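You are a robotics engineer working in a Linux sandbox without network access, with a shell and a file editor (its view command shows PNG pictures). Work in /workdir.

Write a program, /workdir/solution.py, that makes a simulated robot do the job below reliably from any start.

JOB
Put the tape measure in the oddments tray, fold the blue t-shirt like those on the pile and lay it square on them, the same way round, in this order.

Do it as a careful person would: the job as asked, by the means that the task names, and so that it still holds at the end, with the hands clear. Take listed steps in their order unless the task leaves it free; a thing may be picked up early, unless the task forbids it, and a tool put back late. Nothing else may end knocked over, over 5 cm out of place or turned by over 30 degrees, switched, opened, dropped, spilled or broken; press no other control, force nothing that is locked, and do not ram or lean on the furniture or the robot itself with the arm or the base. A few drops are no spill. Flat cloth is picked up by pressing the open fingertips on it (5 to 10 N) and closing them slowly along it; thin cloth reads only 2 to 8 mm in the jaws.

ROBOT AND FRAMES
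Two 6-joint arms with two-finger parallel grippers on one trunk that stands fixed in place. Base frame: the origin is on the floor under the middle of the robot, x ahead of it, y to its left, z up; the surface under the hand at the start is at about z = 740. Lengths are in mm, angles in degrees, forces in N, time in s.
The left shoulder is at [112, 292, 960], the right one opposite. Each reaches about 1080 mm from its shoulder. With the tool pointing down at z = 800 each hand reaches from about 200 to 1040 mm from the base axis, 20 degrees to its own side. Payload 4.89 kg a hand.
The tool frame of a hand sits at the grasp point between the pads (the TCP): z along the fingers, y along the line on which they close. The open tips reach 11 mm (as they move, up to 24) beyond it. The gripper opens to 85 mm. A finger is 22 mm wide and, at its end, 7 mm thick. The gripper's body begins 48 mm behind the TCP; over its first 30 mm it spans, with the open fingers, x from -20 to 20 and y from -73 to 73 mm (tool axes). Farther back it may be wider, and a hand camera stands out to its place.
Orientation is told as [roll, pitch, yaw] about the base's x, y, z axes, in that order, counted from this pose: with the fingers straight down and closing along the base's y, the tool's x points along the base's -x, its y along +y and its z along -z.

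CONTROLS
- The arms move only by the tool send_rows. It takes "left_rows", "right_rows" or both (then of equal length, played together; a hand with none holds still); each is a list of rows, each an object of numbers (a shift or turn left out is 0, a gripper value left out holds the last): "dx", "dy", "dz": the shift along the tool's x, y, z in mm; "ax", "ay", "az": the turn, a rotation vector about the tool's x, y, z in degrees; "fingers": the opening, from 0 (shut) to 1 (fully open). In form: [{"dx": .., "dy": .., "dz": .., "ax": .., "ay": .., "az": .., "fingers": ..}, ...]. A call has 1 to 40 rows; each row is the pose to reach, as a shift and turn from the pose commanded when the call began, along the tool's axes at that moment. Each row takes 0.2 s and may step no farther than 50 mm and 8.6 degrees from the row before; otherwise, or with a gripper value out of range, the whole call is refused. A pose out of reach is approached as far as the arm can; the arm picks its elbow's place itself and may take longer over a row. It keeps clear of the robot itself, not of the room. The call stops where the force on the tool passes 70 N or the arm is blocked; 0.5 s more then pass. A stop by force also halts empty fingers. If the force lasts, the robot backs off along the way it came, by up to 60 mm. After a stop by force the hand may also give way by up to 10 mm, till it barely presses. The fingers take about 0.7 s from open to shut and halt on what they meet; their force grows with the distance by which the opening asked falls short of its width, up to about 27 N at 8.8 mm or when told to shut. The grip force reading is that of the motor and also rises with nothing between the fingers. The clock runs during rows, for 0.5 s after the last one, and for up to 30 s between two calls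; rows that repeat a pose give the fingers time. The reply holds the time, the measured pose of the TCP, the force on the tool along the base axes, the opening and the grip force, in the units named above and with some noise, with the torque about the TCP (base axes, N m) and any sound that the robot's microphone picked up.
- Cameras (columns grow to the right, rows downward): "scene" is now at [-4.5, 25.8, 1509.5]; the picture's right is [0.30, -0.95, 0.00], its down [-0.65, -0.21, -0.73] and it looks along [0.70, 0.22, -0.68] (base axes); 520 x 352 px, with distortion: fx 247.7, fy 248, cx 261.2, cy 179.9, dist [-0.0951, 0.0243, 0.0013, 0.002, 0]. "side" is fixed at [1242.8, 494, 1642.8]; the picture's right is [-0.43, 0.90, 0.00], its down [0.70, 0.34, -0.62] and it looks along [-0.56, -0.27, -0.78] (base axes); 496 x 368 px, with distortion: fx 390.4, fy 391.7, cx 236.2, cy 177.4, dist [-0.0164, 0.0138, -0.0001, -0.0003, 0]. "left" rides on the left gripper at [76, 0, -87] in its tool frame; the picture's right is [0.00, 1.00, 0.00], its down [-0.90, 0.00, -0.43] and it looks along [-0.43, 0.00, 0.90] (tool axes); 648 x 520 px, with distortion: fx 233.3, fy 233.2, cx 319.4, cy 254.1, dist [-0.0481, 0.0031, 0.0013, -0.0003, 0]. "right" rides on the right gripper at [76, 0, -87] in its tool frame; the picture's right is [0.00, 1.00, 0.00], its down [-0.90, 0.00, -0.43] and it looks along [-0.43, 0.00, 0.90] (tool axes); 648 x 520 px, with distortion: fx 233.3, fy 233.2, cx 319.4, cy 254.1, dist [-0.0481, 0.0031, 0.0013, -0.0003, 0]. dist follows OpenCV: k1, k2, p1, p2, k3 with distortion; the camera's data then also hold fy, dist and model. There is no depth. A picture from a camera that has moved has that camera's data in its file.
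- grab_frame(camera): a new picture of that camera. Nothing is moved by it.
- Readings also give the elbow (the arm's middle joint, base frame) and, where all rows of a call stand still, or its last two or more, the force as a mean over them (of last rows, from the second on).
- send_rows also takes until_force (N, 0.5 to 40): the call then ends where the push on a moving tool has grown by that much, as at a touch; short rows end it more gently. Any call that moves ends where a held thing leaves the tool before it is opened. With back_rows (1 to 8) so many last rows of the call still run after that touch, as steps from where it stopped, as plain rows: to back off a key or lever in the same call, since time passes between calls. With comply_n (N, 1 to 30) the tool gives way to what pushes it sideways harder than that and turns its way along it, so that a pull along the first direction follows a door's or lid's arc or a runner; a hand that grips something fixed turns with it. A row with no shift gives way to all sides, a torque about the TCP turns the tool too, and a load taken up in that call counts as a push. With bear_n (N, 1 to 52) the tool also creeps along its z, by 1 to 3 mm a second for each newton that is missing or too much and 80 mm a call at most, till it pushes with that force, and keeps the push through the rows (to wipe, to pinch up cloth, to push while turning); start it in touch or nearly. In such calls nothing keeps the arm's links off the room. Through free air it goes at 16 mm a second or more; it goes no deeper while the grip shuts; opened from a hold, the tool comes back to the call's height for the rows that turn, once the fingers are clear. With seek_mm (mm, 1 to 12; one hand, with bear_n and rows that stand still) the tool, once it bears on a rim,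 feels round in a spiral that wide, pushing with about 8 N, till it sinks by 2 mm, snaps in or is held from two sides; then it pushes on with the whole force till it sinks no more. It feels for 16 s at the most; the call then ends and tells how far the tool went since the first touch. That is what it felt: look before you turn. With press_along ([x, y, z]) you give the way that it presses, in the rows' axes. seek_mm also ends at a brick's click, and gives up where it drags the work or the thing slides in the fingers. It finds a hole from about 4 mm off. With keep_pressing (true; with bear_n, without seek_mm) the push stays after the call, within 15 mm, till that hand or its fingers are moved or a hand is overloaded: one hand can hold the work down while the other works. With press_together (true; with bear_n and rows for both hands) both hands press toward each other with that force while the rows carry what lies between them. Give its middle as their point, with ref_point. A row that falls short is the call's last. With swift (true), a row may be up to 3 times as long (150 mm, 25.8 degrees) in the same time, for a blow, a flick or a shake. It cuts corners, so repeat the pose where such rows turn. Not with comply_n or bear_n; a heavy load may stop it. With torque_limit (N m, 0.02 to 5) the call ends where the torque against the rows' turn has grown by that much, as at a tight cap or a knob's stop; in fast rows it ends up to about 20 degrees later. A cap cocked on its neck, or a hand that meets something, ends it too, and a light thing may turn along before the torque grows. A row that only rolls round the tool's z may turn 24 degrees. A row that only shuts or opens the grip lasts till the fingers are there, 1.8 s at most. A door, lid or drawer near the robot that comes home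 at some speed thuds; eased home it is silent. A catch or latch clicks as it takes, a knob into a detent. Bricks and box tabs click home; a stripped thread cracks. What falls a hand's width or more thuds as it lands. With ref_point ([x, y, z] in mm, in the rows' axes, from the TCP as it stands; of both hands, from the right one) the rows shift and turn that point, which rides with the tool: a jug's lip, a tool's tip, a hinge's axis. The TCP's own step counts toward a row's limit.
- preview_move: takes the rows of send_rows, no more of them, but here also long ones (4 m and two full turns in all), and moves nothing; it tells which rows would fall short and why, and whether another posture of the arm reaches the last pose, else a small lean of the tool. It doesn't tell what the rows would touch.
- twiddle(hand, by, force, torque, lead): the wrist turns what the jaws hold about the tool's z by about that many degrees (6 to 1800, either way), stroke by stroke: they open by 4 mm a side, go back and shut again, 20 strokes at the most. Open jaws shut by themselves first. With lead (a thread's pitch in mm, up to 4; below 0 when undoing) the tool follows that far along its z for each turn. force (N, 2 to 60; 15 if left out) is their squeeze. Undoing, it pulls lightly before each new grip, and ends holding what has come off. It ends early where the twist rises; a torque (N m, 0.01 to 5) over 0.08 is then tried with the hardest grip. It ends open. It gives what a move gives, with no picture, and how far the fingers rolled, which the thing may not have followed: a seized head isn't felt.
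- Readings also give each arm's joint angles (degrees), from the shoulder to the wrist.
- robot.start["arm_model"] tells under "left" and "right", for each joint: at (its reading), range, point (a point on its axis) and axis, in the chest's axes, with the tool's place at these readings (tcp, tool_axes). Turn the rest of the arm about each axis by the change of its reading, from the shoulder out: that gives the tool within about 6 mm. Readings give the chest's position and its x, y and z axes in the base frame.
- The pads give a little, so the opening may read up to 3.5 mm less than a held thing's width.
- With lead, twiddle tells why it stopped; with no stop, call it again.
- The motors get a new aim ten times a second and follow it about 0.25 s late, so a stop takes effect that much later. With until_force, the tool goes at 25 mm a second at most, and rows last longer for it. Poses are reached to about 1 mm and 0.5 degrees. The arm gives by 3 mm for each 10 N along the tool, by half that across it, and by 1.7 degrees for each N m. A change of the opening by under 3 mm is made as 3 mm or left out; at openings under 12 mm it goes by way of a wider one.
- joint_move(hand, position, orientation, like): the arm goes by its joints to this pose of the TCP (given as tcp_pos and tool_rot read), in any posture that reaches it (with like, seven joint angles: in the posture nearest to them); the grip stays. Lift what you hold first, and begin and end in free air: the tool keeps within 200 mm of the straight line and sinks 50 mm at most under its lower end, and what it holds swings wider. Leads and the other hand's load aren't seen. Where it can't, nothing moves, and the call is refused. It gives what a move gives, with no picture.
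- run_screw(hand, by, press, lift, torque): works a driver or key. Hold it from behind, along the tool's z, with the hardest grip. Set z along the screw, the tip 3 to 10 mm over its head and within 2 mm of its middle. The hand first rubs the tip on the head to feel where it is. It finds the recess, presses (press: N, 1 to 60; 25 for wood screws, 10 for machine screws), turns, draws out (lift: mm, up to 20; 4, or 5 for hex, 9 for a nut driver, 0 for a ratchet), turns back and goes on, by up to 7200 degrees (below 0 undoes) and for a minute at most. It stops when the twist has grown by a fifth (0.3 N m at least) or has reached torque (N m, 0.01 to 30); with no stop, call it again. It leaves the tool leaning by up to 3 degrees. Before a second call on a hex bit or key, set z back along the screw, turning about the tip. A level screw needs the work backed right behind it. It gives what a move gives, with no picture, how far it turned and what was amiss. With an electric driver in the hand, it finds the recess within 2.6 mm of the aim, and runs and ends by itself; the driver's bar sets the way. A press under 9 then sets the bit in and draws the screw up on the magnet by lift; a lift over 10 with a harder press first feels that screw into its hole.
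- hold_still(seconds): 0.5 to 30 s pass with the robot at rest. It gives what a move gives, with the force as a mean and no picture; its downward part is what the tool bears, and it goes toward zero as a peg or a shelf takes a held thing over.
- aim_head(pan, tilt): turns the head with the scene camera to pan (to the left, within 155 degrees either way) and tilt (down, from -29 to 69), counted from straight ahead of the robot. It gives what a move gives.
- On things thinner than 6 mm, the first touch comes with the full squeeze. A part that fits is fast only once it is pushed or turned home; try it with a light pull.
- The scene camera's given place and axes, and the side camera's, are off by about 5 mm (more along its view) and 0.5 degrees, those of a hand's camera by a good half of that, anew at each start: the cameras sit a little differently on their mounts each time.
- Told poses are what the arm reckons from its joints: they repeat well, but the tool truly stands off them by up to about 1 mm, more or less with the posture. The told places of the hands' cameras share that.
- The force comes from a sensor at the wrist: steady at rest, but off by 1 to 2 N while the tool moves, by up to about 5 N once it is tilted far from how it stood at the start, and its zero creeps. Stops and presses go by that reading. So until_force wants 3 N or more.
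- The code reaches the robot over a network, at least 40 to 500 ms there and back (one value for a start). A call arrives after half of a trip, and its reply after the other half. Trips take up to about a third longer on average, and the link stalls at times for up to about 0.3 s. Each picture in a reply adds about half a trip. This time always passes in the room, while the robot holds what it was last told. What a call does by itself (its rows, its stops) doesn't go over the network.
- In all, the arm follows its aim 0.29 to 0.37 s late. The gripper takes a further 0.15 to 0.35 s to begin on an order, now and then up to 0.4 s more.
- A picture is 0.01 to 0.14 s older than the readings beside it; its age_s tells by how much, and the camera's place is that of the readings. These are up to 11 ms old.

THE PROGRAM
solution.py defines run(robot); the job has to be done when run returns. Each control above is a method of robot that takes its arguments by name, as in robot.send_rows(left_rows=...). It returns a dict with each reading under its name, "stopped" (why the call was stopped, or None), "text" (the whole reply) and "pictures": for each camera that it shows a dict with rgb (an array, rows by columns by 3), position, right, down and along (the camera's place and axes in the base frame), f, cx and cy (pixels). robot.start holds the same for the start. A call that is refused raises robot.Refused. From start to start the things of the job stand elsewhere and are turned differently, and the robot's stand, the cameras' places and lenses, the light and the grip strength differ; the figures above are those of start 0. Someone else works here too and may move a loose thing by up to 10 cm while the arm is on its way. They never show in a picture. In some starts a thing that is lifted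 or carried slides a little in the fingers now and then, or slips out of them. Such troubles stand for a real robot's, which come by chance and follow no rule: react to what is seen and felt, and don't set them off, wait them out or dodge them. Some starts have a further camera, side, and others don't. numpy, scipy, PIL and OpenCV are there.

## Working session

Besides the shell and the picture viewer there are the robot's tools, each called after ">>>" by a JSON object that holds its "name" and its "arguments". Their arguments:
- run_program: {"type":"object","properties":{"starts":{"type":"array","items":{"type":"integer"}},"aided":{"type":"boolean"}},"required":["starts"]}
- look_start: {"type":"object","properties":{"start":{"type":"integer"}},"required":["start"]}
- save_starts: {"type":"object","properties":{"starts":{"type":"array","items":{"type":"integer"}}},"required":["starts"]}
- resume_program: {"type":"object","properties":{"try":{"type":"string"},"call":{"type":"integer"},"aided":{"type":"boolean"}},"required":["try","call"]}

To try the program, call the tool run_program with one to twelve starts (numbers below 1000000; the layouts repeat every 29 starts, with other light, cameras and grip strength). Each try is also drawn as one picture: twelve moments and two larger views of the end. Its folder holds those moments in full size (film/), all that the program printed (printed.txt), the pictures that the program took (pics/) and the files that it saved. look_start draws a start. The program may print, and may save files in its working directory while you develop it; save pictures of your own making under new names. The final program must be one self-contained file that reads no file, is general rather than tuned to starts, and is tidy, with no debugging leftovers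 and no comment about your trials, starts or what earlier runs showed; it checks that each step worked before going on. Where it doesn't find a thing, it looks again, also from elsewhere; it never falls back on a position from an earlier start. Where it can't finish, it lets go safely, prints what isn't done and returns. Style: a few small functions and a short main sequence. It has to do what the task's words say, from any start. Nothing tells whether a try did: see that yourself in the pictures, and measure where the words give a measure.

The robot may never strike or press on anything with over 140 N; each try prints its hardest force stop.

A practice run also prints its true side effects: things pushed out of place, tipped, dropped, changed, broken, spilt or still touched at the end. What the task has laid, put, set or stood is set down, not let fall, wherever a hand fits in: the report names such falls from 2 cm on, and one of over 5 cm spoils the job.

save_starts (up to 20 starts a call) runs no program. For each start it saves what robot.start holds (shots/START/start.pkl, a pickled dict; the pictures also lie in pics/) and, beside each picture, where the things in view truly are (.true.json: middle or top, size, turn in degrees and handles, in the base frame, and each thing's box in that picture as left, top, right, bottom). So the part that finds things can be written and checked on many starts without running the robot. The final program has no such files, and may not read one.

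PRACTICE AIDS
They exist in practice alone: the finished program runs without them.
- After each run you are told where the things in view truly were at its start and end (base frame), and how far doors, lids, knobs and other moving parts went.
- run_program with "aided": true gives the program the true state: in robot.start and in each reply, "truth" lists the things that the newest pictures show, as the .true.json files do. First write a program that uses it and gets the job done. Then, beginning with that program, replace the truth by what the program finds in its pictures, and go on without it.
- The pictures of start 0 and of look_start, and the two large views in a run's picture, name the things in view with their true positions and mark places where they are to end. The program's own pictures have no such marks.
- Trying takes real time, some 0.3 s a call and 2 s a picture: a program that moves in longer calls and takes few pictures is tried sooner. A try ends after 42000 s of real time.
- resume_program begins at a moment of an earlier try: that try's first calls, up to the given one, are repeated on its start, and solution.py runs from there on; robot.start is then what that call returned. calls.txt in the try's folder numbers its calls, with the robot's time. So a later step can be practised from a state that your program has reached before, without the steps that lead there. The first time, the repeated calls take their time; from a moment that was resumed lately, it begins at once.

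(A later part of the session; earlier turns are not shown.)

```bash
cd /workdir; ls; wc -l prog.py; cat prog.py
```

```text
arms.py
body.py
core.py
crop.py
dbg.py
exp.py
eye.py
fake.py
grips.py
hook.py
lay.py
lib.py
m
measure.py
mk.py
old
pat.py
pics
pics.py
piles.pkl
prog.py
runs
sheet.py
short.py
shots
solution.py
start0
tab.py
tmp1.py
tmp2.py
tmp3.py
tmp4.py
tmp5.py
tmp6.py
v
674 prog.py
"""Puts the tape measure in the tray, then folds the blue t-shirt and lays it on the pile.

The t-shirt is lifted by its hem and spread face up, lifted by its waist and laid down doubled,
then lifted along a line beside the collar and let down on the pile so that both sides go under.
Lengths are in mm and angles in degrees, in the base frame.
"""
from collections import namedtuple

import cv2
import numpy as np
from scipy import ndimage as ndi
from scipy.spatial.transform import Rotation, Slerp

HANDS = ('left', 'right')
SIDE = {'left': 1, 'right': -1}
ARM_BASE = {'left': np.array([60., 420., 960.]), 'right': np.array([60., -420., 960.])}
DOWN = np.diag([-1., 1., -1.])
UP = np.array([0., 0., 1.])
TIP = 24.                   # from the TCP to the shut fingertips
TABLE = 740.
PILE_TOP = 779.
PILE_LENGTH, PILE_WIDTH = 372., 286.
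PRINT_TO_WAIST = 149.       # from the lettering down to the cross fold
PRINT_TO_SHOULDER = 169.
SHOULDER_TO_HEM = 630.      # along the side of the doubled t-shirt, both leaves together

Scene = namedtuple('Scene', 'edge pile tray tape corners')
Grip = namedtuple('Grip', 'tip rot opening thickness', defaults=[1.4])


class Trouble(Exception):
    """A step has not worked."""


# ---------------------------------------------------------------- geometry

def unit(v):
    return v / np.linalg.norm(v, axis=-1, keepdims=True)


def heading(degrees):
    return np.array([np.cos(np.radians(degrees)), np.sin(np.radians(degrees)), 0.])


def angle_of(v):
    return np.degrees(np.arctan2(v[1], v[0]))


def point(x, y, height=0.):
    return np.array([x, y, TABLE + height])


class Box(namedtuple('Box', 'middle turn')):
    """The place and heading of something rectangular."""

    def at(self, ahead, left, up=0.):
        return self.middle + ahead * heading(self.turn) + left * heading(self.turn + 90) + up * UP

    def offset(self, spots):
        """How far ahead and to the left of the middle the spots are."""
        return (spots[..., :2] - self.middle[:2]) @ np.c_[heading(self.turn), heading(self.turn + 90)][:2]


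def on_pile(pile, spots, margin=0.):
    return (abs(pile.offset(spots)) < np.array([PILE_LENGTH, PILE_WIDTH]) / 2 + margin).all()


def pile_side(pile, x):
    """y of the pile's left side at x."""
    near, far = (pile.at(end * PILE_LENGTH / 2, PILE_WIDTH / 2) for end in (-1, 1))
    return np.interp(x, [near[0], far[0]], [near[1], far[1]])


def tipped(toward, degrees):
    """Rotation that leans downward fingers toward a heading."""
    return Rotation.from_rotvec(np.multiply.outer(np.radians(degrees), heading(toward - 90))).as_matrix()


def tool(yaw=0., lean=0., toward=None):
    upright = Rotation.from_euler('z', yaw, degrees=True).as_matrix() @ DOWN
    return tipped(yaw if toward is None else toward, lean) @ upright


def lean_of(rot):
    return np.degrees(np.arccos(min(1., -rot[2, 2])))


def touching(rot):
    """How far the middle of the fingertips is over a surface that their edge touches."""
    return 11 * np.hypot(*rot[:2, 2]) * UP


def headroom(rots):
    """How far the hand's camera and knuckles stay over the fingertips."""
    return (rots[..., 2, :] @ np.array([[76, 0, -111], [0, 48, -86], [0, -48, -86]]).T).min(-1) - 22


def bearing(hand, tip):
    return angle_of(tip - ARM_BASE[hand])


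def spare_reach(hand, tip, along):
    """By how much the arm is short of straight with its fingers pointing `along` (one direction a row)."""
    wrist = tip - (TIP + 242) * along - ARM_BASE[hand]
    swing = np.arctan2(wrist[:, 1], wrist[:, 0]) + SIDE[hand] * np.arcsin(134 / np.hypot(*wrist.T[:2]).clip(134))
    out = np.stack([np.cos(swing), np.sin(swing), 0 * swing], 1)
    knuckle = wrist - 100 * unit(np.cross(along, np.cross(UP, out)))
    return 816 - np.hypot((knuckle * out).sum(1), knuckle[:, 2])


def in_reach(hand, tip, rot, toward=None, spare=10.):
    """The attitude `rot`, leaned outward just enough for the arm to get there."""
    toward = bearing(hand, tip) if toward is None else toward
    rots = tipped(toward, np.arange(0, 90, .5)) @ rot
    return rots[np.argmax(np.minimum(spare_reach(hand, tip, rots[:, :, 2]), spare))]


def farthest(y, span, height):
    """The largest x that both hands reach, `span` apart about y."""
    aside = abs(y) + abs(ARM_BASE['left'][1] - span / 2)
    return ARM_BASE['left'][0] + np.sqrt(1076 ** 2 - aside ** 2 - (TABLE + height - ARM_BASE['left'][2]) ** 2)


def abreast(way, y, span, yaw=0.):
    """Both hands `span` apart about y, through way points (x, height, lean)."""
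    return {hand: [(point(x, y + SIDE[hand] * span / 2, height), tool(SIDE[hand] * yaw, lean, 0))
                   for x, height, lean in way] for hand in HANDS}


# ---------------------------------------------------------------- the robot

class Rig:
    """The robot and its latest readings. A pose is a pair: fingertip point, rotation matrix."""

    def __init__(self, robot):
        self.robot, self.last = robot, robot.start

    def rot(self, hand):
        return Rotation.from_euler('xyz', self.last[hand + '_tool_rot'], degrees=True).as_matrix() @ DOWN

    def tip(self, hand):
        return np.array(self.last[hand + '_tcp_pos']) + TIP * self.rot(hand)[:, 2]

    def shifted(self, hand, shift):
        return self.tip(hand) + shift, self.rot(hand)

    def gap(self, hand):
        return self.last[hand + '_finger_gap']

    def squeeze(self, hand):
        return self.last[hand + '_grasp_force']

    def look(self, camera):
        return self.robot.grab_frame(camera=camera)['pictures'][camera]

    def jaws(self, openings, **options):
        """Takes the fingers of each hand through its list of openings."""
        rows = {hand + '_rows': [{'fingers': float(each)} for each in steps] for hand, steps in openings.items()}
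        self.last = self.robot.send_rows(**rows, **options)

    def path(self, ways, speed):
        """Poses 0.2 s apart; the hands pass their n-th way points together."""
        tips = {h: np.array([self.tip(h)] + [tip for tip, _ in way]) for h, way in ways.items()}
        rots = {h: Rotation.from_matrix([self.rot(h)] + [rot for _, rot in way]) for h, way in ways.items()}
        knots = np.arange(len(next(iter(tips.values()))))
        fine = np.linspace(0, knots[-1], 12 * knots[-1] + 1)
        cost = 1e-6
        for h in ways:
            tips[h] = np.stack([np.interp(fine, knots, axis) for axis in tips[h].T], 1)
            rots[h] = Rotation.from_matrix([in_reach(h, tip, rot, spare=min(10., 40 * t - 10)) for t, tip, rot
                                            in zip(fine, tips[h], Slerp(knots, rots[h])(fine).as_matrix())])
            turns = np.degrees((rots[h][:-1].inv() * rots[h][1:]).magnitude())
            steps = np.linalg.norm(np.diff(tips[h], axis=0), axis=1)
            cost = np.maximum(cost, np.maximum(steps / speed, turns / 8.))
        clock = np.r_[0, np.cumsum(cost)]
        pace = np.ones(int(np.ceil(clock[-1])))
        if len(pace) > 1:
            pace = np.r_[1 / 3, 2 / 3, pace[2:], 2 / 3, 1 / 3]
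        times = np.minimum(np.cumsum(pace) / pace.sum() * clock[-1], clock[-1])
        return {h: list(zip(np.stack([np.interp(times, clock, axis) for axis in tips[h].T], 1),
                            Slerp(clock, rots[h])(times).as_matrix())) for h in ways}

    def move(self, ways, speed=45., fingers=None, rest=0, **options):
        """Leads each hand of `ways` through its poses. Tells whether it got there without a stop."""
        paths = {h: path + path[-1:] * rest for h, path in self.path(ways, speed).items()}
        origin = {h: (self.tip(h), self.rot(h)) for h in paths}
        for first in range(0, len(next(iter(paths.values()))), 40):
            rows = {}
            for h, path in paths.items():
                opening = fingers[h] if isinstance(fingers, dict) else fingers
                rows[h + '_rows'] = [row(origin[h], pose, opening) for pose in path[first:first + 40]]
                origin[h] = path[first:first + 40][-1]
            self.last = self.robot.send_rows(**rows, **options)
            if self.last['stopped'] or any(np.linalg.norm(self.tip(h) - origin[h][0]) > 40 for h in paths):
                return False
        return True

    def go(self, ways, **options):
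        if not self.move(ways, **options):
            raise Trouble(self.last['stopped'] or 'an arm fell short of its goal')


def row(origin, pose, fingers):
    (tip0, rot0), (tip, rot) = origin, pose
    shift = rot0.T @ (tip - TIP * rot[:, 2] - tip0 + TIP * rot0[:, 2])
    turn = Rotation.from_matrix(rot0.T @ rot).as_rotvec(degrees=True)
    values = dict(zip(('dx', 'dy', 'dz', 'ax', 'ay', 'az'), map(float, [*shift, *turn])))
    return values if fingers is None else dict(values, fingers=float(fingers))


# ---------------------------------------------------------------- pictures

CELL = 2.
XS, YS = np.meshgrid(np.arange(480, 1300, CELL), np.arange(-480, 960, CELL), indexing='ij')


def project(picture, points):
    offset = points - picture['position']
    depth = offset @ picture['along']
    x, y = (offset @ picture[axis] / np.maximum(depth, 1e-3) for axis in ('right', 'down'))
    k1, k2, p1, p2, k3 = picture['dist']
    r = x * x + y * y
    radial = 1 + r * (k1 + r * (k2 + r * k3))
    u = picture['f'] * (x * radial + 2 * p1 * x * y + p2 * (r + 2 * x * x)) + picture['cx']
    v = picture['fy'] * (y * radial + p1 * (r + 2 * y * y) + 2 * p2 * x * y) + picture['cy']
    return [np.where((depth < 1) | (r > 5), -1e4, c).astype(np.float32) for c in (u, v)]


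def chart(picture, z):
    """The picture laid onto the level plane z; black where that is out of view."""
    u, v = project(picture, np.stack([XS, YS, np.full_like(XS, z)], -1))
    return cv2.remap(cv2.GaussianBlur(picture['rgb'].astype(np.float32), (0, 0), .6), u, v, cv2.INTER_LINEAR)


def disc(mm):
    return cv2.getStructuringElement(cv2.MORPH_ELLIPSE, (int(mm / CELL) | 1,) * 2)


def opened(mask, mm):
    return cv2.morphologyEx(mask.astype(np.uint8), cv2.MORPH_OPEN, disc(mm)) > 0


def closed(mask, mm):
    return cv2.morphologyEx(mask.astype(np.uint8), cv2.MORPH_CLOSE, disc(mm)) > 0


def grown(mask, mm):
    return cv2.dilate(mask.astype(np.uint8), disc(2 * mm)) > 0


def spots(mask):
    return np.stack([XS[mask], YS[mask]], 1)


def blobs(mask, least):
    """The connected parts of more than `least` square mm, largest first."""
    labels, count = ndi.label(mask)
    areas = ndi.sum(mask, labels, range(1, count + 1)) * CELL ** 2
    return [labels == i + 1 for i in np.argsort(-areas) if areas[i] > least]


def outline(mask):
    """Middle, sides and turn (within 45 degrees of x) of the least rectangle round a mask."""
    middle, sides, turn = cv2.minAreaRect(spots(mask).astype(np.float32))
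    return np.array(middle), sorted(sides), (turn + 45) % 90 - 45


def blueness(image):
    return (image[..., 2] - image[..., 0]) / (image[..., 2] + image[..., 0] + 8)


def cloth(image):
    return opened(ndi.binary_fill_holes((blueness(image) > .1) & (image[..., 2] > 1.08 * image[..., 1])), 8)


def balanced(image):
    """The chart with its colours scaled so that the table is always the same tan."""
    colours = cv2.blur(image, (7, 7))[(abs(XS - 850) < 200) & (abs(YS - 350) < 450) & image.any(2)]
    warmth = colours[:, 0] - colours[:, 2]
    low, high = np.percentile(warmth, [70, 92])
    return image / np.median(colours[(warmth >= low) & (warmth <= high)], 0) * [200, 170, 125]


def find_edge(picture):
    """x of the table's near edge."""
    red = balanced(chart(picture, TABLE))[:, abs(YS[0] - 300) < 200, 0]
    first = np.median(opened(red > 120, 14).argmax(0))
    return XS[0, 0] + CELL * first + 1 if first > 0 else None


def find_tape(picture, pile):
    """The foot of the tape measure, on the pile or on the table."""
    for z in (PILE_TOP, TABLE):
        image = chart(picture, z + 11)
        yellow = (blueness(image) < -.42) & (image[..., 1] > .55 * image[..., 0]) & (image[..., 0] > 50)
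        for part in blobs(opened(ndi.binary_fill_holes(yellow), 30), 1300):
            foot = np.r_[spots(part).mean(0), z]
            if part.sum() * CELL ** 2 < 6000 and (z == TABLE or on_pile(pile, foot)):
                return foot
    return None


def find_tray(picture):
    """A grey square of the tray's size, or in glaring light a dark one, with the table round it."""
    image = balanced(chart(picture, TABLE + 12))
    red, green, tone = image[..., 0], image[..., 1], blueness(image)
    dull = (tone < .08) & (green < 1.06 * red) & ~grown(cloth(image), 10)
    for mask in (dull & (tone > -.14) & (red < 180), dull & (red < 135)):
        for part in blobs(opened(closed(opened(mask, 4), 14), 12), 3000):
            middle, (short, long), turn = outline(part)
            around = tone[grown(part, 25) & ~grown(part, 10)]
            if 85 < short and long < 135 and middle[0] < 1050 and np.median(around) < -.17:
                return Box(np.r_[middle, TABLE], turn)
    return None


def find_pile(picture):
    """The middle of the pile's top, and the heading of its collars."""
    for part in sorted(blobs(cloth(chart(picture, 760.)) & (XS > 560), 4e4), key=lambda part: YS[part].mean()):
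        middle, sides, turn = outline(part)
        if np.allclose(sides, [PILE_WIDTH, PILE_LENGTH], atol=35):
            return Box(np.r_[middle, PILE_TOP] + 7 * heading(turn), turn)
    return None


def find_hem_corners(picture):
    """For each hand a hem corner of the loose t-shirt, headed along the side seam."""
    parts = blobs(cloth(chart(picture, TABLE + 2)) & (XS > 560), 4e4)
    if not parts:
        return None
    shirt = spots(max(parts, key=lambda part: YS[part].mean()))
    hull = cv2.convexHull(shirt.astype(np.float32))[:, 0]
    apart = hull[:, None] - hull[None]
    across = np.linalg.norm(apart, axis=2) + apart[..., 1]
    ends = hull[list(np.unravel_index(across.argmax(), across.shape))]
    corners = {}
    for hand, end in zip(HANDS, ends):
        inward = shirt[np.linalg.norm(shirt - end, axis=1) < 55].mean(0) - end
        corners[hand] = Box(np.r_[end - 5 * unit(inward), TABLE], angle_of(inward) + 45 * SIDE[hand])
    return corners if np.linalg.norm(ends[0] - ends[1]) < 530 else None


def find_corner(picture, hand, guess):
    """A hem corner seen from close by, if it is about where it is thought to be."""
    outward = -heading(guess.turn - 45 * SIDE[hand])
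    near = spots(cloth(chart(picture, TABLE + 2)) & (np.hypot(XS - guess.middle[0], YS - guess.middle[1]) < 35))
    if not len(near):
        return None
    out = near @ outward[:2]
    corner = point(*near[out > out.max() - 2].mean(0)) + 3 * outward
    return Box(corner, guess.turn) if np.linalg.norm(corner - guess.middle) < 20 else None
< truncated lines 389-395 >
...ue.any():
        return None
    red, _, bright = np.median(image[blue], 0)
    white = ~grown(~blue, 6) & (image[..., 0] > red + .45 * bright) & (image[..., 2] > 1.15 * bright)
    for part in blobs(closed(white, 20), 800):
        middle, sides, turn = outline(part)
        if 100 < sides[1] < 160 and np.linalg.norm(middle - guess[:2]) < 120:
            return Box(np.r_[middle, guess[2]], turn)
    return None


def find_ends(picture, edge, y):
    """x of the near and of the far end of the cloth on the table, along the line at y."""
    for part in blobs(cloth(chart(picture, TABLE + 8)) & (XS > edge - 30) & (abs(YS - y) < 12), 5000):
        return XS[part].min(), XS[part].max()
    return None


def look_for(rig, what, stands, find):
    """What `find` makes of the hands' pictures from `stands`, or else from places round about."""
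    for shift in ([0, 0, 0], [60, 50, 20], [-50, -50, 60], [20, 90, 110]):
        if any(np.linalg.norm(rig.tip(hand) - tip - shift) > 10 for hand, (tip, _) in stands.items()):
            rig.go({hand: [(tip + shift, rot)] for hand, (tip, rot) in stands.items()}, fingers=1)
        seen = find(*map(rig.look, stands))
        if all(each is not None for each in seen):
            return seen
    raise Trouble(what + ' cannot be made out')


def read_scene(left, right):
    pile = find_pile(right)
    tape = find_tape(left, pile) if pile else None
    if pile and (tape is None or tape[1] < 150):
        tape = find_tape(right, pile)
    return Scene(find_edge(left), pile, find_tray(left), tape, find_hem_corners(left))


def survey(rig):
    stands = {'left': (point(680, 420, 390), tool(0, 18)), 'right': (point(680, -120, 390), tool(0, 18))}
    return look_for(rig, 'one of the things on the table', stands, read_scene)


# ---------------------------------------------------------------- the tape measure

def tape_grip(hand, tape):
    return in_reach(hand, tape + 60 * UP, tool(bearing(hand, tape)))


def holds_tape(rig, hand):
    return 45 < rig.gap(hand) < 62


def take_tape(rig, hand, scene):
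    """Grips the tape measure. Gives the fingertips' place relative to its foot, or None."""
    rot = tape_grip(hand, scene.tape)
    rig.go({hand: [(scene.tape + 130 * UP, rot)]}, fingers=1)
    tape = find_tape(rig.look(hand), scene.pile)
    if tape is None or np.linalg.norm(tape - scene.tape) > 25:
        return None
    hold = 2 * UP + touching(rot)
    if not rig.move({hand: [(tape + 70 * UP, rot), (np.r_[tape[:2], PILE_TOP + 30], rot)]}):
        return None
    if not rig.move({hand: [(tape + hold, rot)]}, speed=8, until_force=5):
        rig.go({hand: [rig.shifted(hand, 7 * UP)]})
    rig.jaws({hand: [0]})
    if holds_tape(rig, hand):
        return hold
    rig.jaws({hand: [1]})
    return None


def aloft(rig, hand):
    return np.r_[rig.tip(hand)[:2], PILE_TOP + 46], rig.rot(hand)


def set_down(rig, hand, tip, rot):
    """Lowers the tape measure till it bears, and lets go unless it met something too early."""
    if rig.move({hand: [(np.r_[tip[:2], PILE_TOP + 46], rot), (tip + 34 * UP, rot)]}):
        rig.move({hand: [(tip - 6 * UP, rot)]}, speed=8, until_force=4)
        if rig.tip(hand)[2] < tip[2] + 13:
            rig.jaws({hand: [.78]})


def bring_closer(rig, scene):
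    """The right hand moves the tape measure to where the left one can take it."""
    hold = take_tape(rig, 'right', scene)
    rot = rig.rot('right')
    if hold is not None and rig.move({'right': [aloft(rig, 'right')]}):
        set_down(rig, 'right', scene.pile.at(-110, 70) + hold, rot)


def bring_to_tray(rig, scene):
    """The left hand sets the tape measure down with its fingers in two corners of the tray."""
    rig.go({'right': [(point(640, -330, 360), tool(0, 10))]})
    hold, tray = take_tape(rig, 'left', scene), scene.tray
    rot = rig.rot('left')

    def turn():
        return tool(tray.turn + 45 - bearing('left', scene.tape)) @ DOWN

    for _ in range(3):
        if hold is None or not holds_tape(rig, 'left'):
            return
        beside = [(tray.middle + shift, turn() @ rot) for shift in ([70, -150, 90], [60, -90, 130])]
        if rig.move({'left': [aloft(rig, 'left')] + beside}):
            tray = find_tray(rig.look('left')) or tray
            set_down(rig, 'left', tray.middle + 4 * UP + turn() @ hold, turn() @ rot)


def stow_tape(rig):
    for _ in range(8):
        scene = survey(rig)
        if np.linalg.norm(scene.tape - scene.tray.middle) < 32:
            return scene
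        hand = 'right' if lean_of(tape_grip('left', scene.tape)) > 26 else 'left'
        (bring_closer if hand == 'right' else bring_to_tray)(rig, scene)
        if holds_tape(rig, hand):
            break
        rig.go({hand: [rig.shifted(hand, 110 * UP)]})
    raise Trouble('the tape measure did not get into the tray')


# ---------------------------------------------------------------- the t-shirt

def release(rig):
    """Opens both hands and draws them off the cloth."""
    rig.jaws({hand: [.38] for hand in HANDS})
    rig.go({hand: [rig.shifted(hand, 45 * UP - 25 * rig.rot(hand)[:, 2])] for hand in HANDS})


def pinch(rig, grips, force):
    """Gathers the cloth at a grip for each hand and lifts it a little. Tells whether both have it."""
    def at(*heights):
        return {hand: [(grip.tip + height * UP + touching(grip.rot), grip.rot) for height in heights]
                for hand, grip in grips.items()}

    def held():
        return all(rig.gap(hand) > grip.thickness for hand, grip in grips.items())

    rig.go(at(100, 25, 5), fingers={hand: grip.opening for hand, grip in grips.items()})
    rig.jaws({hand: [grip.opening] * 3 + [0] for hand, grip in grips.items()}, bear_n=force)
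    weak = [hand for hand in HANDS if rig.squeeze(hand) < 15]
    if weak:
        rig.jaws({hand: [.045, 0] for hand in weak})
    if held() and rig.move(at(60)) and held():
        return True
    rig.go(at(10))
    release(rig)
    rig.go(at(120))
    return False


def pick_up(rig, what, plan, force=6):
    """Pinches the cloth where `plan` says, looking anew till both hands have it."""
    for attempt in range(4):
        grips = plan(attempt)
        if grips and pinch(rig, grips, force + attempt):
            return grips
    raise Trouble(what + ' could not be picked up')


def carry(rig, ways, **options):
    rig.go(ways, **options)
    if min(map(rig.gap, HANDS)) < .7:
        raise Trouble('the t-shirt slipped out of a hand')


def hem_grips(rig, corners):
    def grip(hand, corner):
        tip = corner.at(14, -27 * SIDE[hand])
        return Grip(tip, in_reach(hand, tip + 25 * UP, tool(corner.turn), corner.turn), .42)

    first = {hand: grip(hand, corner) for hand, corner in corners.items()}
    rig.go({hand: [(each.tip + 100 * UP, each.rot)] for hand, each in first.items()}, fingers=.42)
    seen = {hand: find_corner(rig.look(hand), hand, corner) for hand, corner in corners.items()}
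    return {hand: grip(hand, corner) for hand, corner in seen.items()} if all(seen.values()) else None


def spread(rig, scene):
    """Lays the t-shirt face up beside the pile, its hem over the table's edge. Gives where the lettering is due."""
    edge, pile, span, top = scene.edge, scene.pile, 450, 565
    y = min(max(pile_side(pile, edge + 330) + 235, pile_side(pile, edge) + 250), scene.tray.middle[1] - 300)
    pick_up(rig, 'the hem', lambda again: hem_grips(rig, (survey(rig) if again else scene).corners))
    carry(rig, abreast([(780, 340, 25), (edge + 90, 620, 42), (edge + 90, 730, 45)], y, span), rest=3)

    # The cloth lies down without sliding while the hands sink as fast as they travel.
    foot = min(edge - 228, farthest(y, span, top) - top)
    carry(rig, abreast([(foot + 2 * top - 690, 690, 45), (foot + top, top, 45)], y, span), speed=40)
    carry(rig, abreast([(foot + top, top - 25, 45), (foot + 350, 325, 30), (foot + 140, 140, 20),
                        (edge - 130, 0, 10), (edge - 75, -130, 15)], y, span))
    rig.jaws({hand: [.5] for hand in HANDS})
    rig.go(abreast([(edge - 120, -90, 12), (edge - 120, 140, 10)], y, span))
    return point(foot + 515, y, 10)


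def waist_grips(rig, due):
    rig.go({'left': [(due + [0, 70, 300], tool(0, 10))], 'right': [(due + [-210, -260, 220], tool(45, 10))]})
    mark, = look_for(rig, 'the lettering', {'left': rig.shifted('left', 0)}, lambda view: [find_print(view, due)])
    tips = {hand: point(mark.middle[0] - PRINT_TO_WAIST, mark.middle[1] + 205 * SIDE[hand]) for hand in HANDS}
    return {hand: Grip(tip, in_reach(hand, tip + 25 * UP, tool(-90 * SIDE[hand]), 90), .6)
            for hand, tip in tips.items()}


def double(rig, scene, due):
    """Folds the hem half under, with the left side on the table by the pile. Gives the fold's middle."""
    edge, pile, span = scene.edge, scene.pile, 406
    grips = pick_up(rig, 'the waist', lambda again: waist_grips(rig, due))
    x, y, _ = (grips['left'].tip + grips['right'].tip) / 2
    fold = point(edge + 18, max(pile_side(pile, edge + 335) - 72, pile_side(pile, edge) - 101))
    far = min(fold[0] + 455, farthest(fold[1], span, 340))
    rise = abreast([(x + 20, 200, 20), (x + 70, 400, 35), (edge + 330, 440, 45)], y, span, -90)
    over = abreast([(far - 25, 440, 50), (far, 385, 55)], fold[1], span, -90)
    carry(rig, {hand: rise[hand] + over[hand] for hand in HANDS}, rest=2)

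    # Both ends touch down too far out, so that they are drawn straight.
    ways = abreast([(far, 322, 55), (fold[0] + 130, 128, 30), (fold[0], 20, 25)], fold[1], span, -90)
    for *_, (tip, _) in ways.values():
        tip[2] += (PILE_TOP - TABLE) * on_pile(pile, tip, 25)
    carry(rig, ways, speed=40)
    release(rig)
    return fold


def side_grips(rig, scene, fold, inset):
    """Both ends of the line that becomes the left side; the far one takes in shoulder and hem."""
    stands = {hand: (fold + [90, y, 330], tool(0, 14)) for hand, y in zip(HANDS, (280, -10))}
    due = np.r_[fold[0] + PRINT_TO_WAIST, fold[1], PILE_TOP + 3]
    (near, far), mark = look_for(rig, 'the doubled t-shirt', stands, lambda left, right: (
        find_ends(left, scene.edge, fold[1] + 144), find_print(right, due)))
    if abs(mark.middle[0] - near - PRINT_TO_WAIST) > 40 or abs(mark.turn) > 12:
        raise Trouble('the cross fold came out wrong')
    slant = 113 * np.radians(mark.turn)
    shoulder = mark.middle[0] + PRINT_TO_SHOULDER - slant
    hem = min(far, near + SHOULDER_TO_HEM - (shoulder - near))
    first = point(max(near + 20, scene.edge + 16), mark.middle[1] + 145, 2)
    second = point(min(hem - 15, shoulder + 5) - inset, max(mark.middle[1] + 134 + slant, fold[1] + 129), 2)
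    grips = {'left': Grip(first, tool(-10, 18), .5),
             'right': Grip(second, in_reach('right', second + 25 * UP, tool(10, 15), 10), .9, thickness=4.4)}
    rig.go({hand: [(grips[hand].tip + shift, grips[hand].rot)]
            for hand, shift in zip(HANDS, ([0, 110, 200], [-30, -90, 200]))})
    return grips


def far_attitude(tip, turn, roll, room):
    """The right hand's attitude that reaches `tip` with headroom, rolled so that its wrist passes the left hand."""
    rolls, pitches = np.mgrid[0:61:3, 0:81:2].reshape(2, -1)
    rots = tipped(turn + 90, rolls) @ tipped(turn + 10, pitches) @ tool(turn + 10)
    crowded = max(turn, 0)
    cost = (.3 + crowded / 6) * (rolls - roll * (1 + crowded / 55)) ** 2 + (pitches - 20) ** 2
    short = np.maximum(12 - spare_reach('right', tip, rots[:, :, 2]), 0)
    return rots[np.argmin(cost + 1e3 * short + 50 * np.maximum(room - headroom(rots), 0))]


def in_line(way, pile, span):
    """One hand `span` behind the other along the pile, through way points (ahead, left, up, roll) of the near one."""
    ways = {hand: [] for hand in HANDS}
    for ahead, left, up, roll in way:
        for start in ahead - np.arange(0, 60, 4):
            tip = pile.at(start + span, min(left, .91 * left), up)
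            rot = far_attitude(tip, pile.turn, roll, 35 - up)
            if spare_reach('right', tip, rot[None, :, 2])[0] > 6:
                break
        ways['left'].append((pile.at(start, left, up), tool(pile.turn - 10, 25 + roll / 2.4, pile.turn - 55)))
        ways['right'].append((tip + max(0, 30 - up - headroom(rot)) * UP, rot))
    return ways


def stack(rig, scene, fold):
    """Hangs the doubled t-shirt over the pile and lets it down to the right and back, so that both sides go under."""
    grips = pick_up(rig, 'the side', lambda again: side_grips(rig, scene, fold, 20 * again), force=7)
    pile, span = scene.pile, np.linalg.norm(grips['right'].tip - grips['left'].tip) + 9
    carry(rig, in_line([(-165, 70, 300, 32), (-174, 35, 510, 37)], pile, span), rest=3)
    carry(rig, in_line([(-174, 35, 480, 37), (-174, -58, 389, 37), (-174, -152, 298, 30)], pile, span), speed=35)
    carry(rig, in_line([(-167, 0, 148, 20), (-160, 138, 22, 8)], pile, span), speed=35)
    release(rig)


def inspect(rig, pile):
    """Takes the hands clear, and checks the t-shirt's lettering and outline against the pile."""
    def find(_, view):
        parts = blobs(cloth(chart(view, PILE_TOP + 12)) & (XS > 560), 4e4)
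        return find_print(view, pile.at(-30, 0, 25)), spots(parts[0]) if parts else None

    stands = {'left': (pile.middle + [-150, 330, 280], tool(-20, 18)), 'right': (pile.middle + [-60, 0, 360], tool(0, 8))}
    mark, shirt = look_for(rig, 'the folded t-shirt', stands, find)
    centred = (abs(pile.offset(mark.middle) - [-30, 0]) < 25).all() and abs(mark.turn - pile.turn) < 8
    if not (centred and on_pile(pile, shirt, 25)):
        raise Trouble('it does not lie square on the pile')


# ---------------------------------------------------------------- the job

def give_up(rig):
    """Sets down over the table whatever is held, lets go and takes the hands clear."""
    if any(rig.gap(hand) > .7 and rig.squeeze(hand) > 3 for hand in HANDS):
        x, _, z = np.min([rig.tip(hand) for hand in HANDS], 0)
        above = np.array([max(0, 720 - x), 0, PILE_TOP + 100 - z])
        rig.move({hand: [rig.shifted(hand, np.maximum(above, 0) * UP), rig.shifted(hand, above)] for hand in HANDS})
        rig.move({hand: [rig.shifted(hand, -132 * UP)] for hand in HANDS}, speed=10, until_force=5)
    rig.jaws({hand: [1] for hand in HANDS})
    rig.move({hand: [rig.shifted(hand, max(0, TABLE + 250 - rig.tip(hand)[2]) * UP)] for hand in HANDS})


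def run(robot):
    rig = Rig(robot)
    to_do = ['put the tape measure in the tray', 'fold the t-shirt and lay it square on the pile']
    try:
        scene = stow_tape(rig)
        to_do.pop(0)
        lettering = spread(rig, scene)
        fold = double(rig, scene, lettering)
        stack(rig, scene, fold)
        inspect(rig, scene.pile)
        print('Done: the tape measure is in the tray and the t-shirt lies folded on the pile.')
    except (Trouble, robot.Refused) as trouble:
        print(f'Not done: {"; ".join(to_do)} ({trouble}).')
        give_up(rig)
```

```bash
cd /workdir; cat hook.py; echo ------; cat pat.py; echo ------; cat mk.py; echo -----; cat fake.py; echo ------; cat measure.py; echo -----; cat pics.py; echo ----; cat tmp5.py
```

```text
import builtins, pickle, sys, collections
np.set_printoptions(precision=1, suppress=True, linewidth=250)
def print(*a, **k): builtins.print(*a, file=open('log.txt', 'a')); a and str(a[0]).startswith(('Done', 'Not')) and builtins.print(*a)
STEPS = ('take_tape', 'set_down', 'bring_closer', 'bring_to_tray', 'survey', 'stow_tape', 'hem_grips', 'waist_grips', 'side_grips', 'spread', 'double', 'stack', 'inspect', 'give_up', 'pat')
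COUNT = collections.Counter()
def where(kind):
    f = sys._getframe(2); names = []
    while f: names.append(f.f_code.co_name); f = f.f_back
    step = next((n for n in names if n in STEPS), 'x'); step += '_pinch' if 'pinch' in names else ''
    COUNT[step, kind] += 1
    return '%s%d' % (step, COUNT[step, kind])
def show(rig, tag):
    r = rig.last
    print(tag, 't=%.1f' % r['t'], (r['stopped'] or '')[:70], ' | '.join('%s %s lean %.0f F%s gap %s@%s' % (h[0], rig.tip(h).round().astype(int).tolist(), lean_of(rig.rot(h)), np.round(r[h + '_force']).astype(int).tolist(), r[h + '_finger_gap'], r[h + '_grasp_force']) for h in HANDS))
def keep(rig, camera, name, tell=False):
    if camera not in rig.robot.start['pictures'] and camera == 'side' and not RESUMED: camera = 'scene'
    r = rig.robot.grab_frame(camera=camera); pic = r['pictures'][camera]; truth = r.get('truth')
    pickle.dump(dict(pic, truth=truth), open(name + '.pkl', 'wb'))
    for t in truth or []:
        if tell and t['name'] == 'blue works t-shirt': print('   ', name, {k: t[k] for k in ('own_corners', 'neck', 'top_z', 'lies_open', 'corners')})
    return pic
RESUMED = False
SHOTS = {'spread1': 'a', 'spread3': 'b', 'double_pinch2': 'c', 'double1': 'd', 'double3': 'e', 'stack_pinch2': 'f', 'stack1': 'g', 'stack2': 'h', 'stack3': 'k', 'inspect1': 'm'}
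def _look(rig, camera): return keep(rig, camera, where(camera) + '_' + camera)
def _move(rig, *a, _old=Rig.move, **k):
    ok = _old(rig, *a, **k); tag = where('move'); show(rig, tag + ('' if ok else ' FALSE'))
    if not ok: print(rig.last['text'][-400:].replace('\n', ' '))
    if tag in SHOTS: keep(rig, 'side', SHOTS[tag], True)
    return ok
def _jaws(rig, *a, _old=Rig.jaws, **k): _old(rig, *a, **k); show(rig, 'jaws_' + where('jaws'))
Rig.look, Rig.move, Rig.jaws = _look, _move, _jaws
WATCH = dict(read_scene=(), take_tape=('tape',), hem_grips=('corners', 'seen'), waist_grips=('due', 'mark'), spread=('top', 'foot'), double=('fold', 'far'),
             side_grips=('near', 'far', 'mark', 'shoulder', 'hem', 'first', 'second'), inspect=('mark', 'centred'))
def _prof(frame, event, arg):
    n = frame.f_code.co_name
    if event == 'return' and n in WATCH:
        L = frame.f_locals; print('#' + n, arg if n == 'read_scene' else '', *['%s=%s' % (k, L[k]) for k in WATCH[n] if k in L])
_run = run
def run(robot):
    sys.setprofile(_prof)
    try: vary(robot); _run(robot)
    finally: sys.setprofile(None)
def vary(robot): pass
------


def pat(rig, pile):
    for u in (110, 30, -50, -130):
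        def at(h): return {hand: [(pile.at(u, 108 * SIDE[hand], h), tool(pile.turn, 10))] for hand in HANDS}
        rig.move(at(75), fingers=.4); rig.move(at(8), speed=20); rig.move(at(75))
_inspect = inspect
def inspect(rig, pile):
    try: _inspect(rig, pile)
    except Trouble as t: print('Not square', t)
    if pile.middle[0] < 915:
        pat(rig, pile); _inspect(rig, pile)
------
import sys
open('solution.py','w').write(''.join(open(f).read() for f in ['prog.py']+sys.argv[1:]))
-----
"""kinematic stand-in for the robot with the finders replaced by the truth"""
import pickle, json, glob, sys, os, numpy as np, traceback
from scipy.spatial.transform import Rotation as Rot
import arms, prog
from prog import Box, point, heading
from lib import DOWN, slack
PILES=pickle.load(open('/workdir/piles.pkl','rb'))
class Refused(Exception): pass
class Fake:
    Refused=Refused
    def __init__(s,n):
        s.start=pickle.load(open(f'/workdir/shots/{n}/start.pkl','rb')); s.r=dict(s.start); s.t=0; s.n=n; s.k=0
    def send_rows(s,**k):
        r=dict(s.r); n=0; tr={}; r['stopped']=None; st=[f.name for f in traceback.extract_stack() if f.filename.endswith('prog.py')]
        for h in ('left','right'):
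            rows=k.get(h+'_rows')
            if not rows: continue
            assert 1<=len(rows)<=40; assert n in (0,len(rows)); n=len(rows)
            p0=np.array(r[h+'_tcp_pos']); R0=Rot.from_euler('xyz',r[h+'_tool_rot'],degrees=True).as_matrix()@DOWN; p,R=p0,R0
            for w in rows:
                q=p0+R0@[w.get(a,0) for a in('dx','dy','dz')]; Q=R0@Rot.from_rotvec([w.get(a,0) for a in('ax','ay','az')],degrees=True).as_matrix()
                assert np.linalg.norm(q-p)<=50,('step',np.linalg.norm(q-p)); assert np.degrees(Rot.from_matrix(R.T@Q).magnitude())<=8.6
                p,R=q,Q; tr.setdefault(h,[]).append((p,R))
                if 'fingers' in w: assert 0<=w['fingers']<=1; r[h+'_finger_gap']=85*w['fingers'] if w['fingers'] else 54 if 'take_tape' in st else 5.4; r[h+'_grasp_force']=25*(w['fingers']==0)
            r[h+'_tcp_pos']=list(map(float,p.round(1))); r[h+'_tool_rot']=list(map(float,Rot.from_matrix(R@DOWN).as_euler('xyz',degrees=True).round(1)))
            if 'set_down' in st and 'jaws' in st: s.tape=np.r_[p[:2]+24*R[:2,2],779 if h=='right' else 740]
        s.k+=1; now={h:(np.array(r[h+'_tcp_pos']),Rot.from_euler('xyz',r[h+'_tool_rot'],degrees=True).as_matrix()@DOWN) for h in('left','right')}
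        c=min(arms.clearance(*[tr[h][i] if h in tr else now[h] for h in('left','right')]) for i in range(n)); sl=min((round(slack(h,*w)),h) for h in tr for w in tr[h]); lo=min([arms.lowest(h,*w) for h in tr for w in tr[h] if w[0][0]>s.edge-30] or [(999,)])
        q7=max(abs(arms.roll(h,*w)) for h in tr for w in tr[h])
        if q7>168 or c[0]<35 or sl[0]<3 or lo[0]<783: print('  start',s.n,'call',s.k,st[1:-1],'clear',c,'slack',sl,'low',lo,'q7',round(q7))
        if 'pinch' in st and 'bear_n' in k: s.note.append('%s lean %d %d'%(st[1],*[prog.lean_of(now[h][1]) for h in now]))
        s.t+=n*.2+.7; r['t']=s.t; s.r=r
        if s.k==s.fail: r['stopped']='test'
        return r
    def grab_frame(s,camera): s.t+=.2; return dict(pictures={camera:None})
def PAT(rig,pile):
    if not os.environ.get('PAT'): return
    exec(open('/workdir/pat.py').read().split('_inspect')[0],prog.__dict__); rig.go({'left':[(pile.middle+[-150,330,280],prog.tool(-20,18))],'right':[(pile.middle+[-60,0,360],prog.tool(0,8))]}); prog.pat(rig,pile)
def one(n,fail=0):
    f=Fake(n); f.fail=fail; pc,py,f.edge=PILES[n]; f.note=[]
    T={t['name']:t for g in glob.glob(f'/workdir/shots/{n}/pics/*.true.json') for t in json.load(open(g))['things']}
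    f.tape=np.r_[T['tape measure']['centre'][:2],779]; t=T['oddments tray']; tray=Box(point(*t.get('top',t.get('centre'))[:2]),0.); o=np.array(T['blue works t-shirt']['own_corners'][:2]); a=prog.angle_of(o[0]-o[1])-90
    corners={'left':Box(point(*o[0][:2]),a-23),'right':Box(point(*o[1][:2]),a+26)}
    prog.read_scene=lambda l,r: prog.Scene(f.edge,Box(pc,py),tray,f.tape,corners); prog.find_tape=lambda *a:f.tape; prog.find_tray=lambda p:tray
    prog.find_corner=lambda p,h,g:g; prog.find_print=lambda p,g:Box(g-[12*(g[2]>770),0,0],0.); prog.find_ends=lambda p,e,y:(e+14,e+336)
    prog.inspect=PAT
    prog.run(f); print(n,'t',round(f.t),f.note)
if __name__=='__main__':
    for n in sys.argv[1:]: one(*map(int,n.split(':')))
------
"""final packet against the pile's first outline: python3 measure.py run starts..."""
import sys,pickle,os,glob,numpy as np,cv2
import prog
from prog import project,heading,Box
from sheet import sheet
run=sys.argv[1]; ims=[]; MM=1.1; NAME=os.environ.get('PIC','inspect1_right')
def view(p,b,z):
    u,l=np.meshgrid(np.arange(230,-230,-MM),np.arange(200,-200,-MM),indexing='ij')
    P=b.middle*[1,1,0]+u[...,None]*heading(b.turn)+l[...,None]*heading(b.turn+90)+[0,0,z]
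    return cv2.remap(p['rgb'],*project(p,P),cv2.INTER_CUBIC)
for s in sys.argv[2:]:
    d=f'runs/{run}_start{s}'; f=f'{d}/{NAME}.pkl'
    if not os.path.exists(f): continue
    p=pickle.load(open(f,'rb')); T=p.get('truth') or []; p0=pickle.load(open(sorted(glob.glob(d+'/survey*_right.pkl'))[-1],'rb'))
    piles=[t for t in T if t['name'].startswith('folded')]; sh=[t for t in T if t['name']=='blue works t-shirt']
    b=prog.find_pile(p0)
    if piles: top=max(piles,key=lambda t:t['centre'][2]); b=Box(np.array(top['centre']),top['yaw']+90)
    if sh:
        t=sh[0]; q=lambda P:'%4d,%4d,%2d'%(*b.offset(np.array(P)),P[2]-779)
        C=sorted(t['corners'],key=lambda P:np.arctan2(*b.offset(np.array(P))[::-1]))
        print('%3s'%s,'corners',' | '.join(map(q,C)),'  neck',q(t['neck']),' top',t['top_z']-779,' own',' | '.join(map(q,t['own_corners'])))
    im=view(p,b,797); im=(255*(im/255.)**.9*min(1.7,215/np.percentile(im,97))).clip(0,255).astype(np.uint8)
    m=prog.ndi.binary_fill_holes(prog.blueness(view(p0,b,772).astype(np.float32))>.1).astype(np.uint8)
    cs,_=cv2.findContours(m,cv2.RETR_EXTERNAL,cv2.CHAIN_APPROX_NONE); cv2.drawContours(im,[max(cs,key=cv2.contourArea)],-1,(255,255,0),1)
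    px=lambda u,l:(int((200-l)/MM),int((230-u)/MM))
    for du,col in ((25,(255,60,60)),(-25,(255,60,60))):
        for su in (1,-1):
            for sl in (1,-1):
                cv2.line(im,px(su*(183+du),sl*(140+du)),px(su*(183+du),sl*(110+du)),col,1); cv2.line(im,px(su*(183+du),sl*(140+du)),px(su*(153+du),sl*(140+du)),col,1)
            cv2.line(im,px(su*(183+du),10),px(su*(183+du),-10),col,1); cv2.line(im,px(10,su*(140+du)),px(-10,su*(140+du)),col,1)
    cv2.putText(im,s,(5,20),0,.7,(255,0,0),2); ims.append(im)
sheet(ims,4,'v/t.png',1.15)
-----
import pickle,numpy as np,os,sys,cv2
from lib import *
from sheet import sheet
run=sys.argv[1]; names=sys.argv[2].split(','); cols=int(sys.argv[3]); scale=float(sys.argv[4]); ims=[]
for s in sys.argv[5:]:
    for n in names:
        top=n.startswith('^'); f=f'runs/{run}_start{s}/{n.lstrip("^")}.pkl'
        if not os.path.exists(f): im=np.zeros((10,10,3),np.uint8)
        else:
            p=pickle.load(open(f,'rb')); kw=dict(x=(550,1150),y=(-350,750),mm=1.8)
            if n.startswith('^^'): kw=dict(x=(580,1180),y=(-400,200),mm=1.25)
            im=grid(topview(p,775 if n.startswith('^^') else 748,**kw),**kw) if top else p['rgb'].copy()
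            cv2.putText(im,f'{s} {n}',(40,20),0,.6,(255,255,0),2)
        ims.append(im)
sheet(ims,cols,'v/t.png',scale)
----
import glob,pickle,numpy as np,os,sys
def T(f):
    if not os.path.exists(f): return None
    p=pickle.load(open(f,'rb')); t=[t for t in (p.get('truth') or []) if t['name']=='blue works t-shirt']
    return t[0] if t else None
for s in sys.argv[2:]:
    for n in 'de':
        t=T(f'runs/{sys.argv[1]}_start{s}/{n}.pkl')
        if t: print(s,n,np.array(t['own_corners']).astype(int).tolist(),'neck',t['neck'])
    os.system(f"grep -E '^(#side|double[12] )' runs/{sys.argv[1]}_start{s}/log.txt | sed 's/Box(middle=array//g' | cut -c1-190")
```

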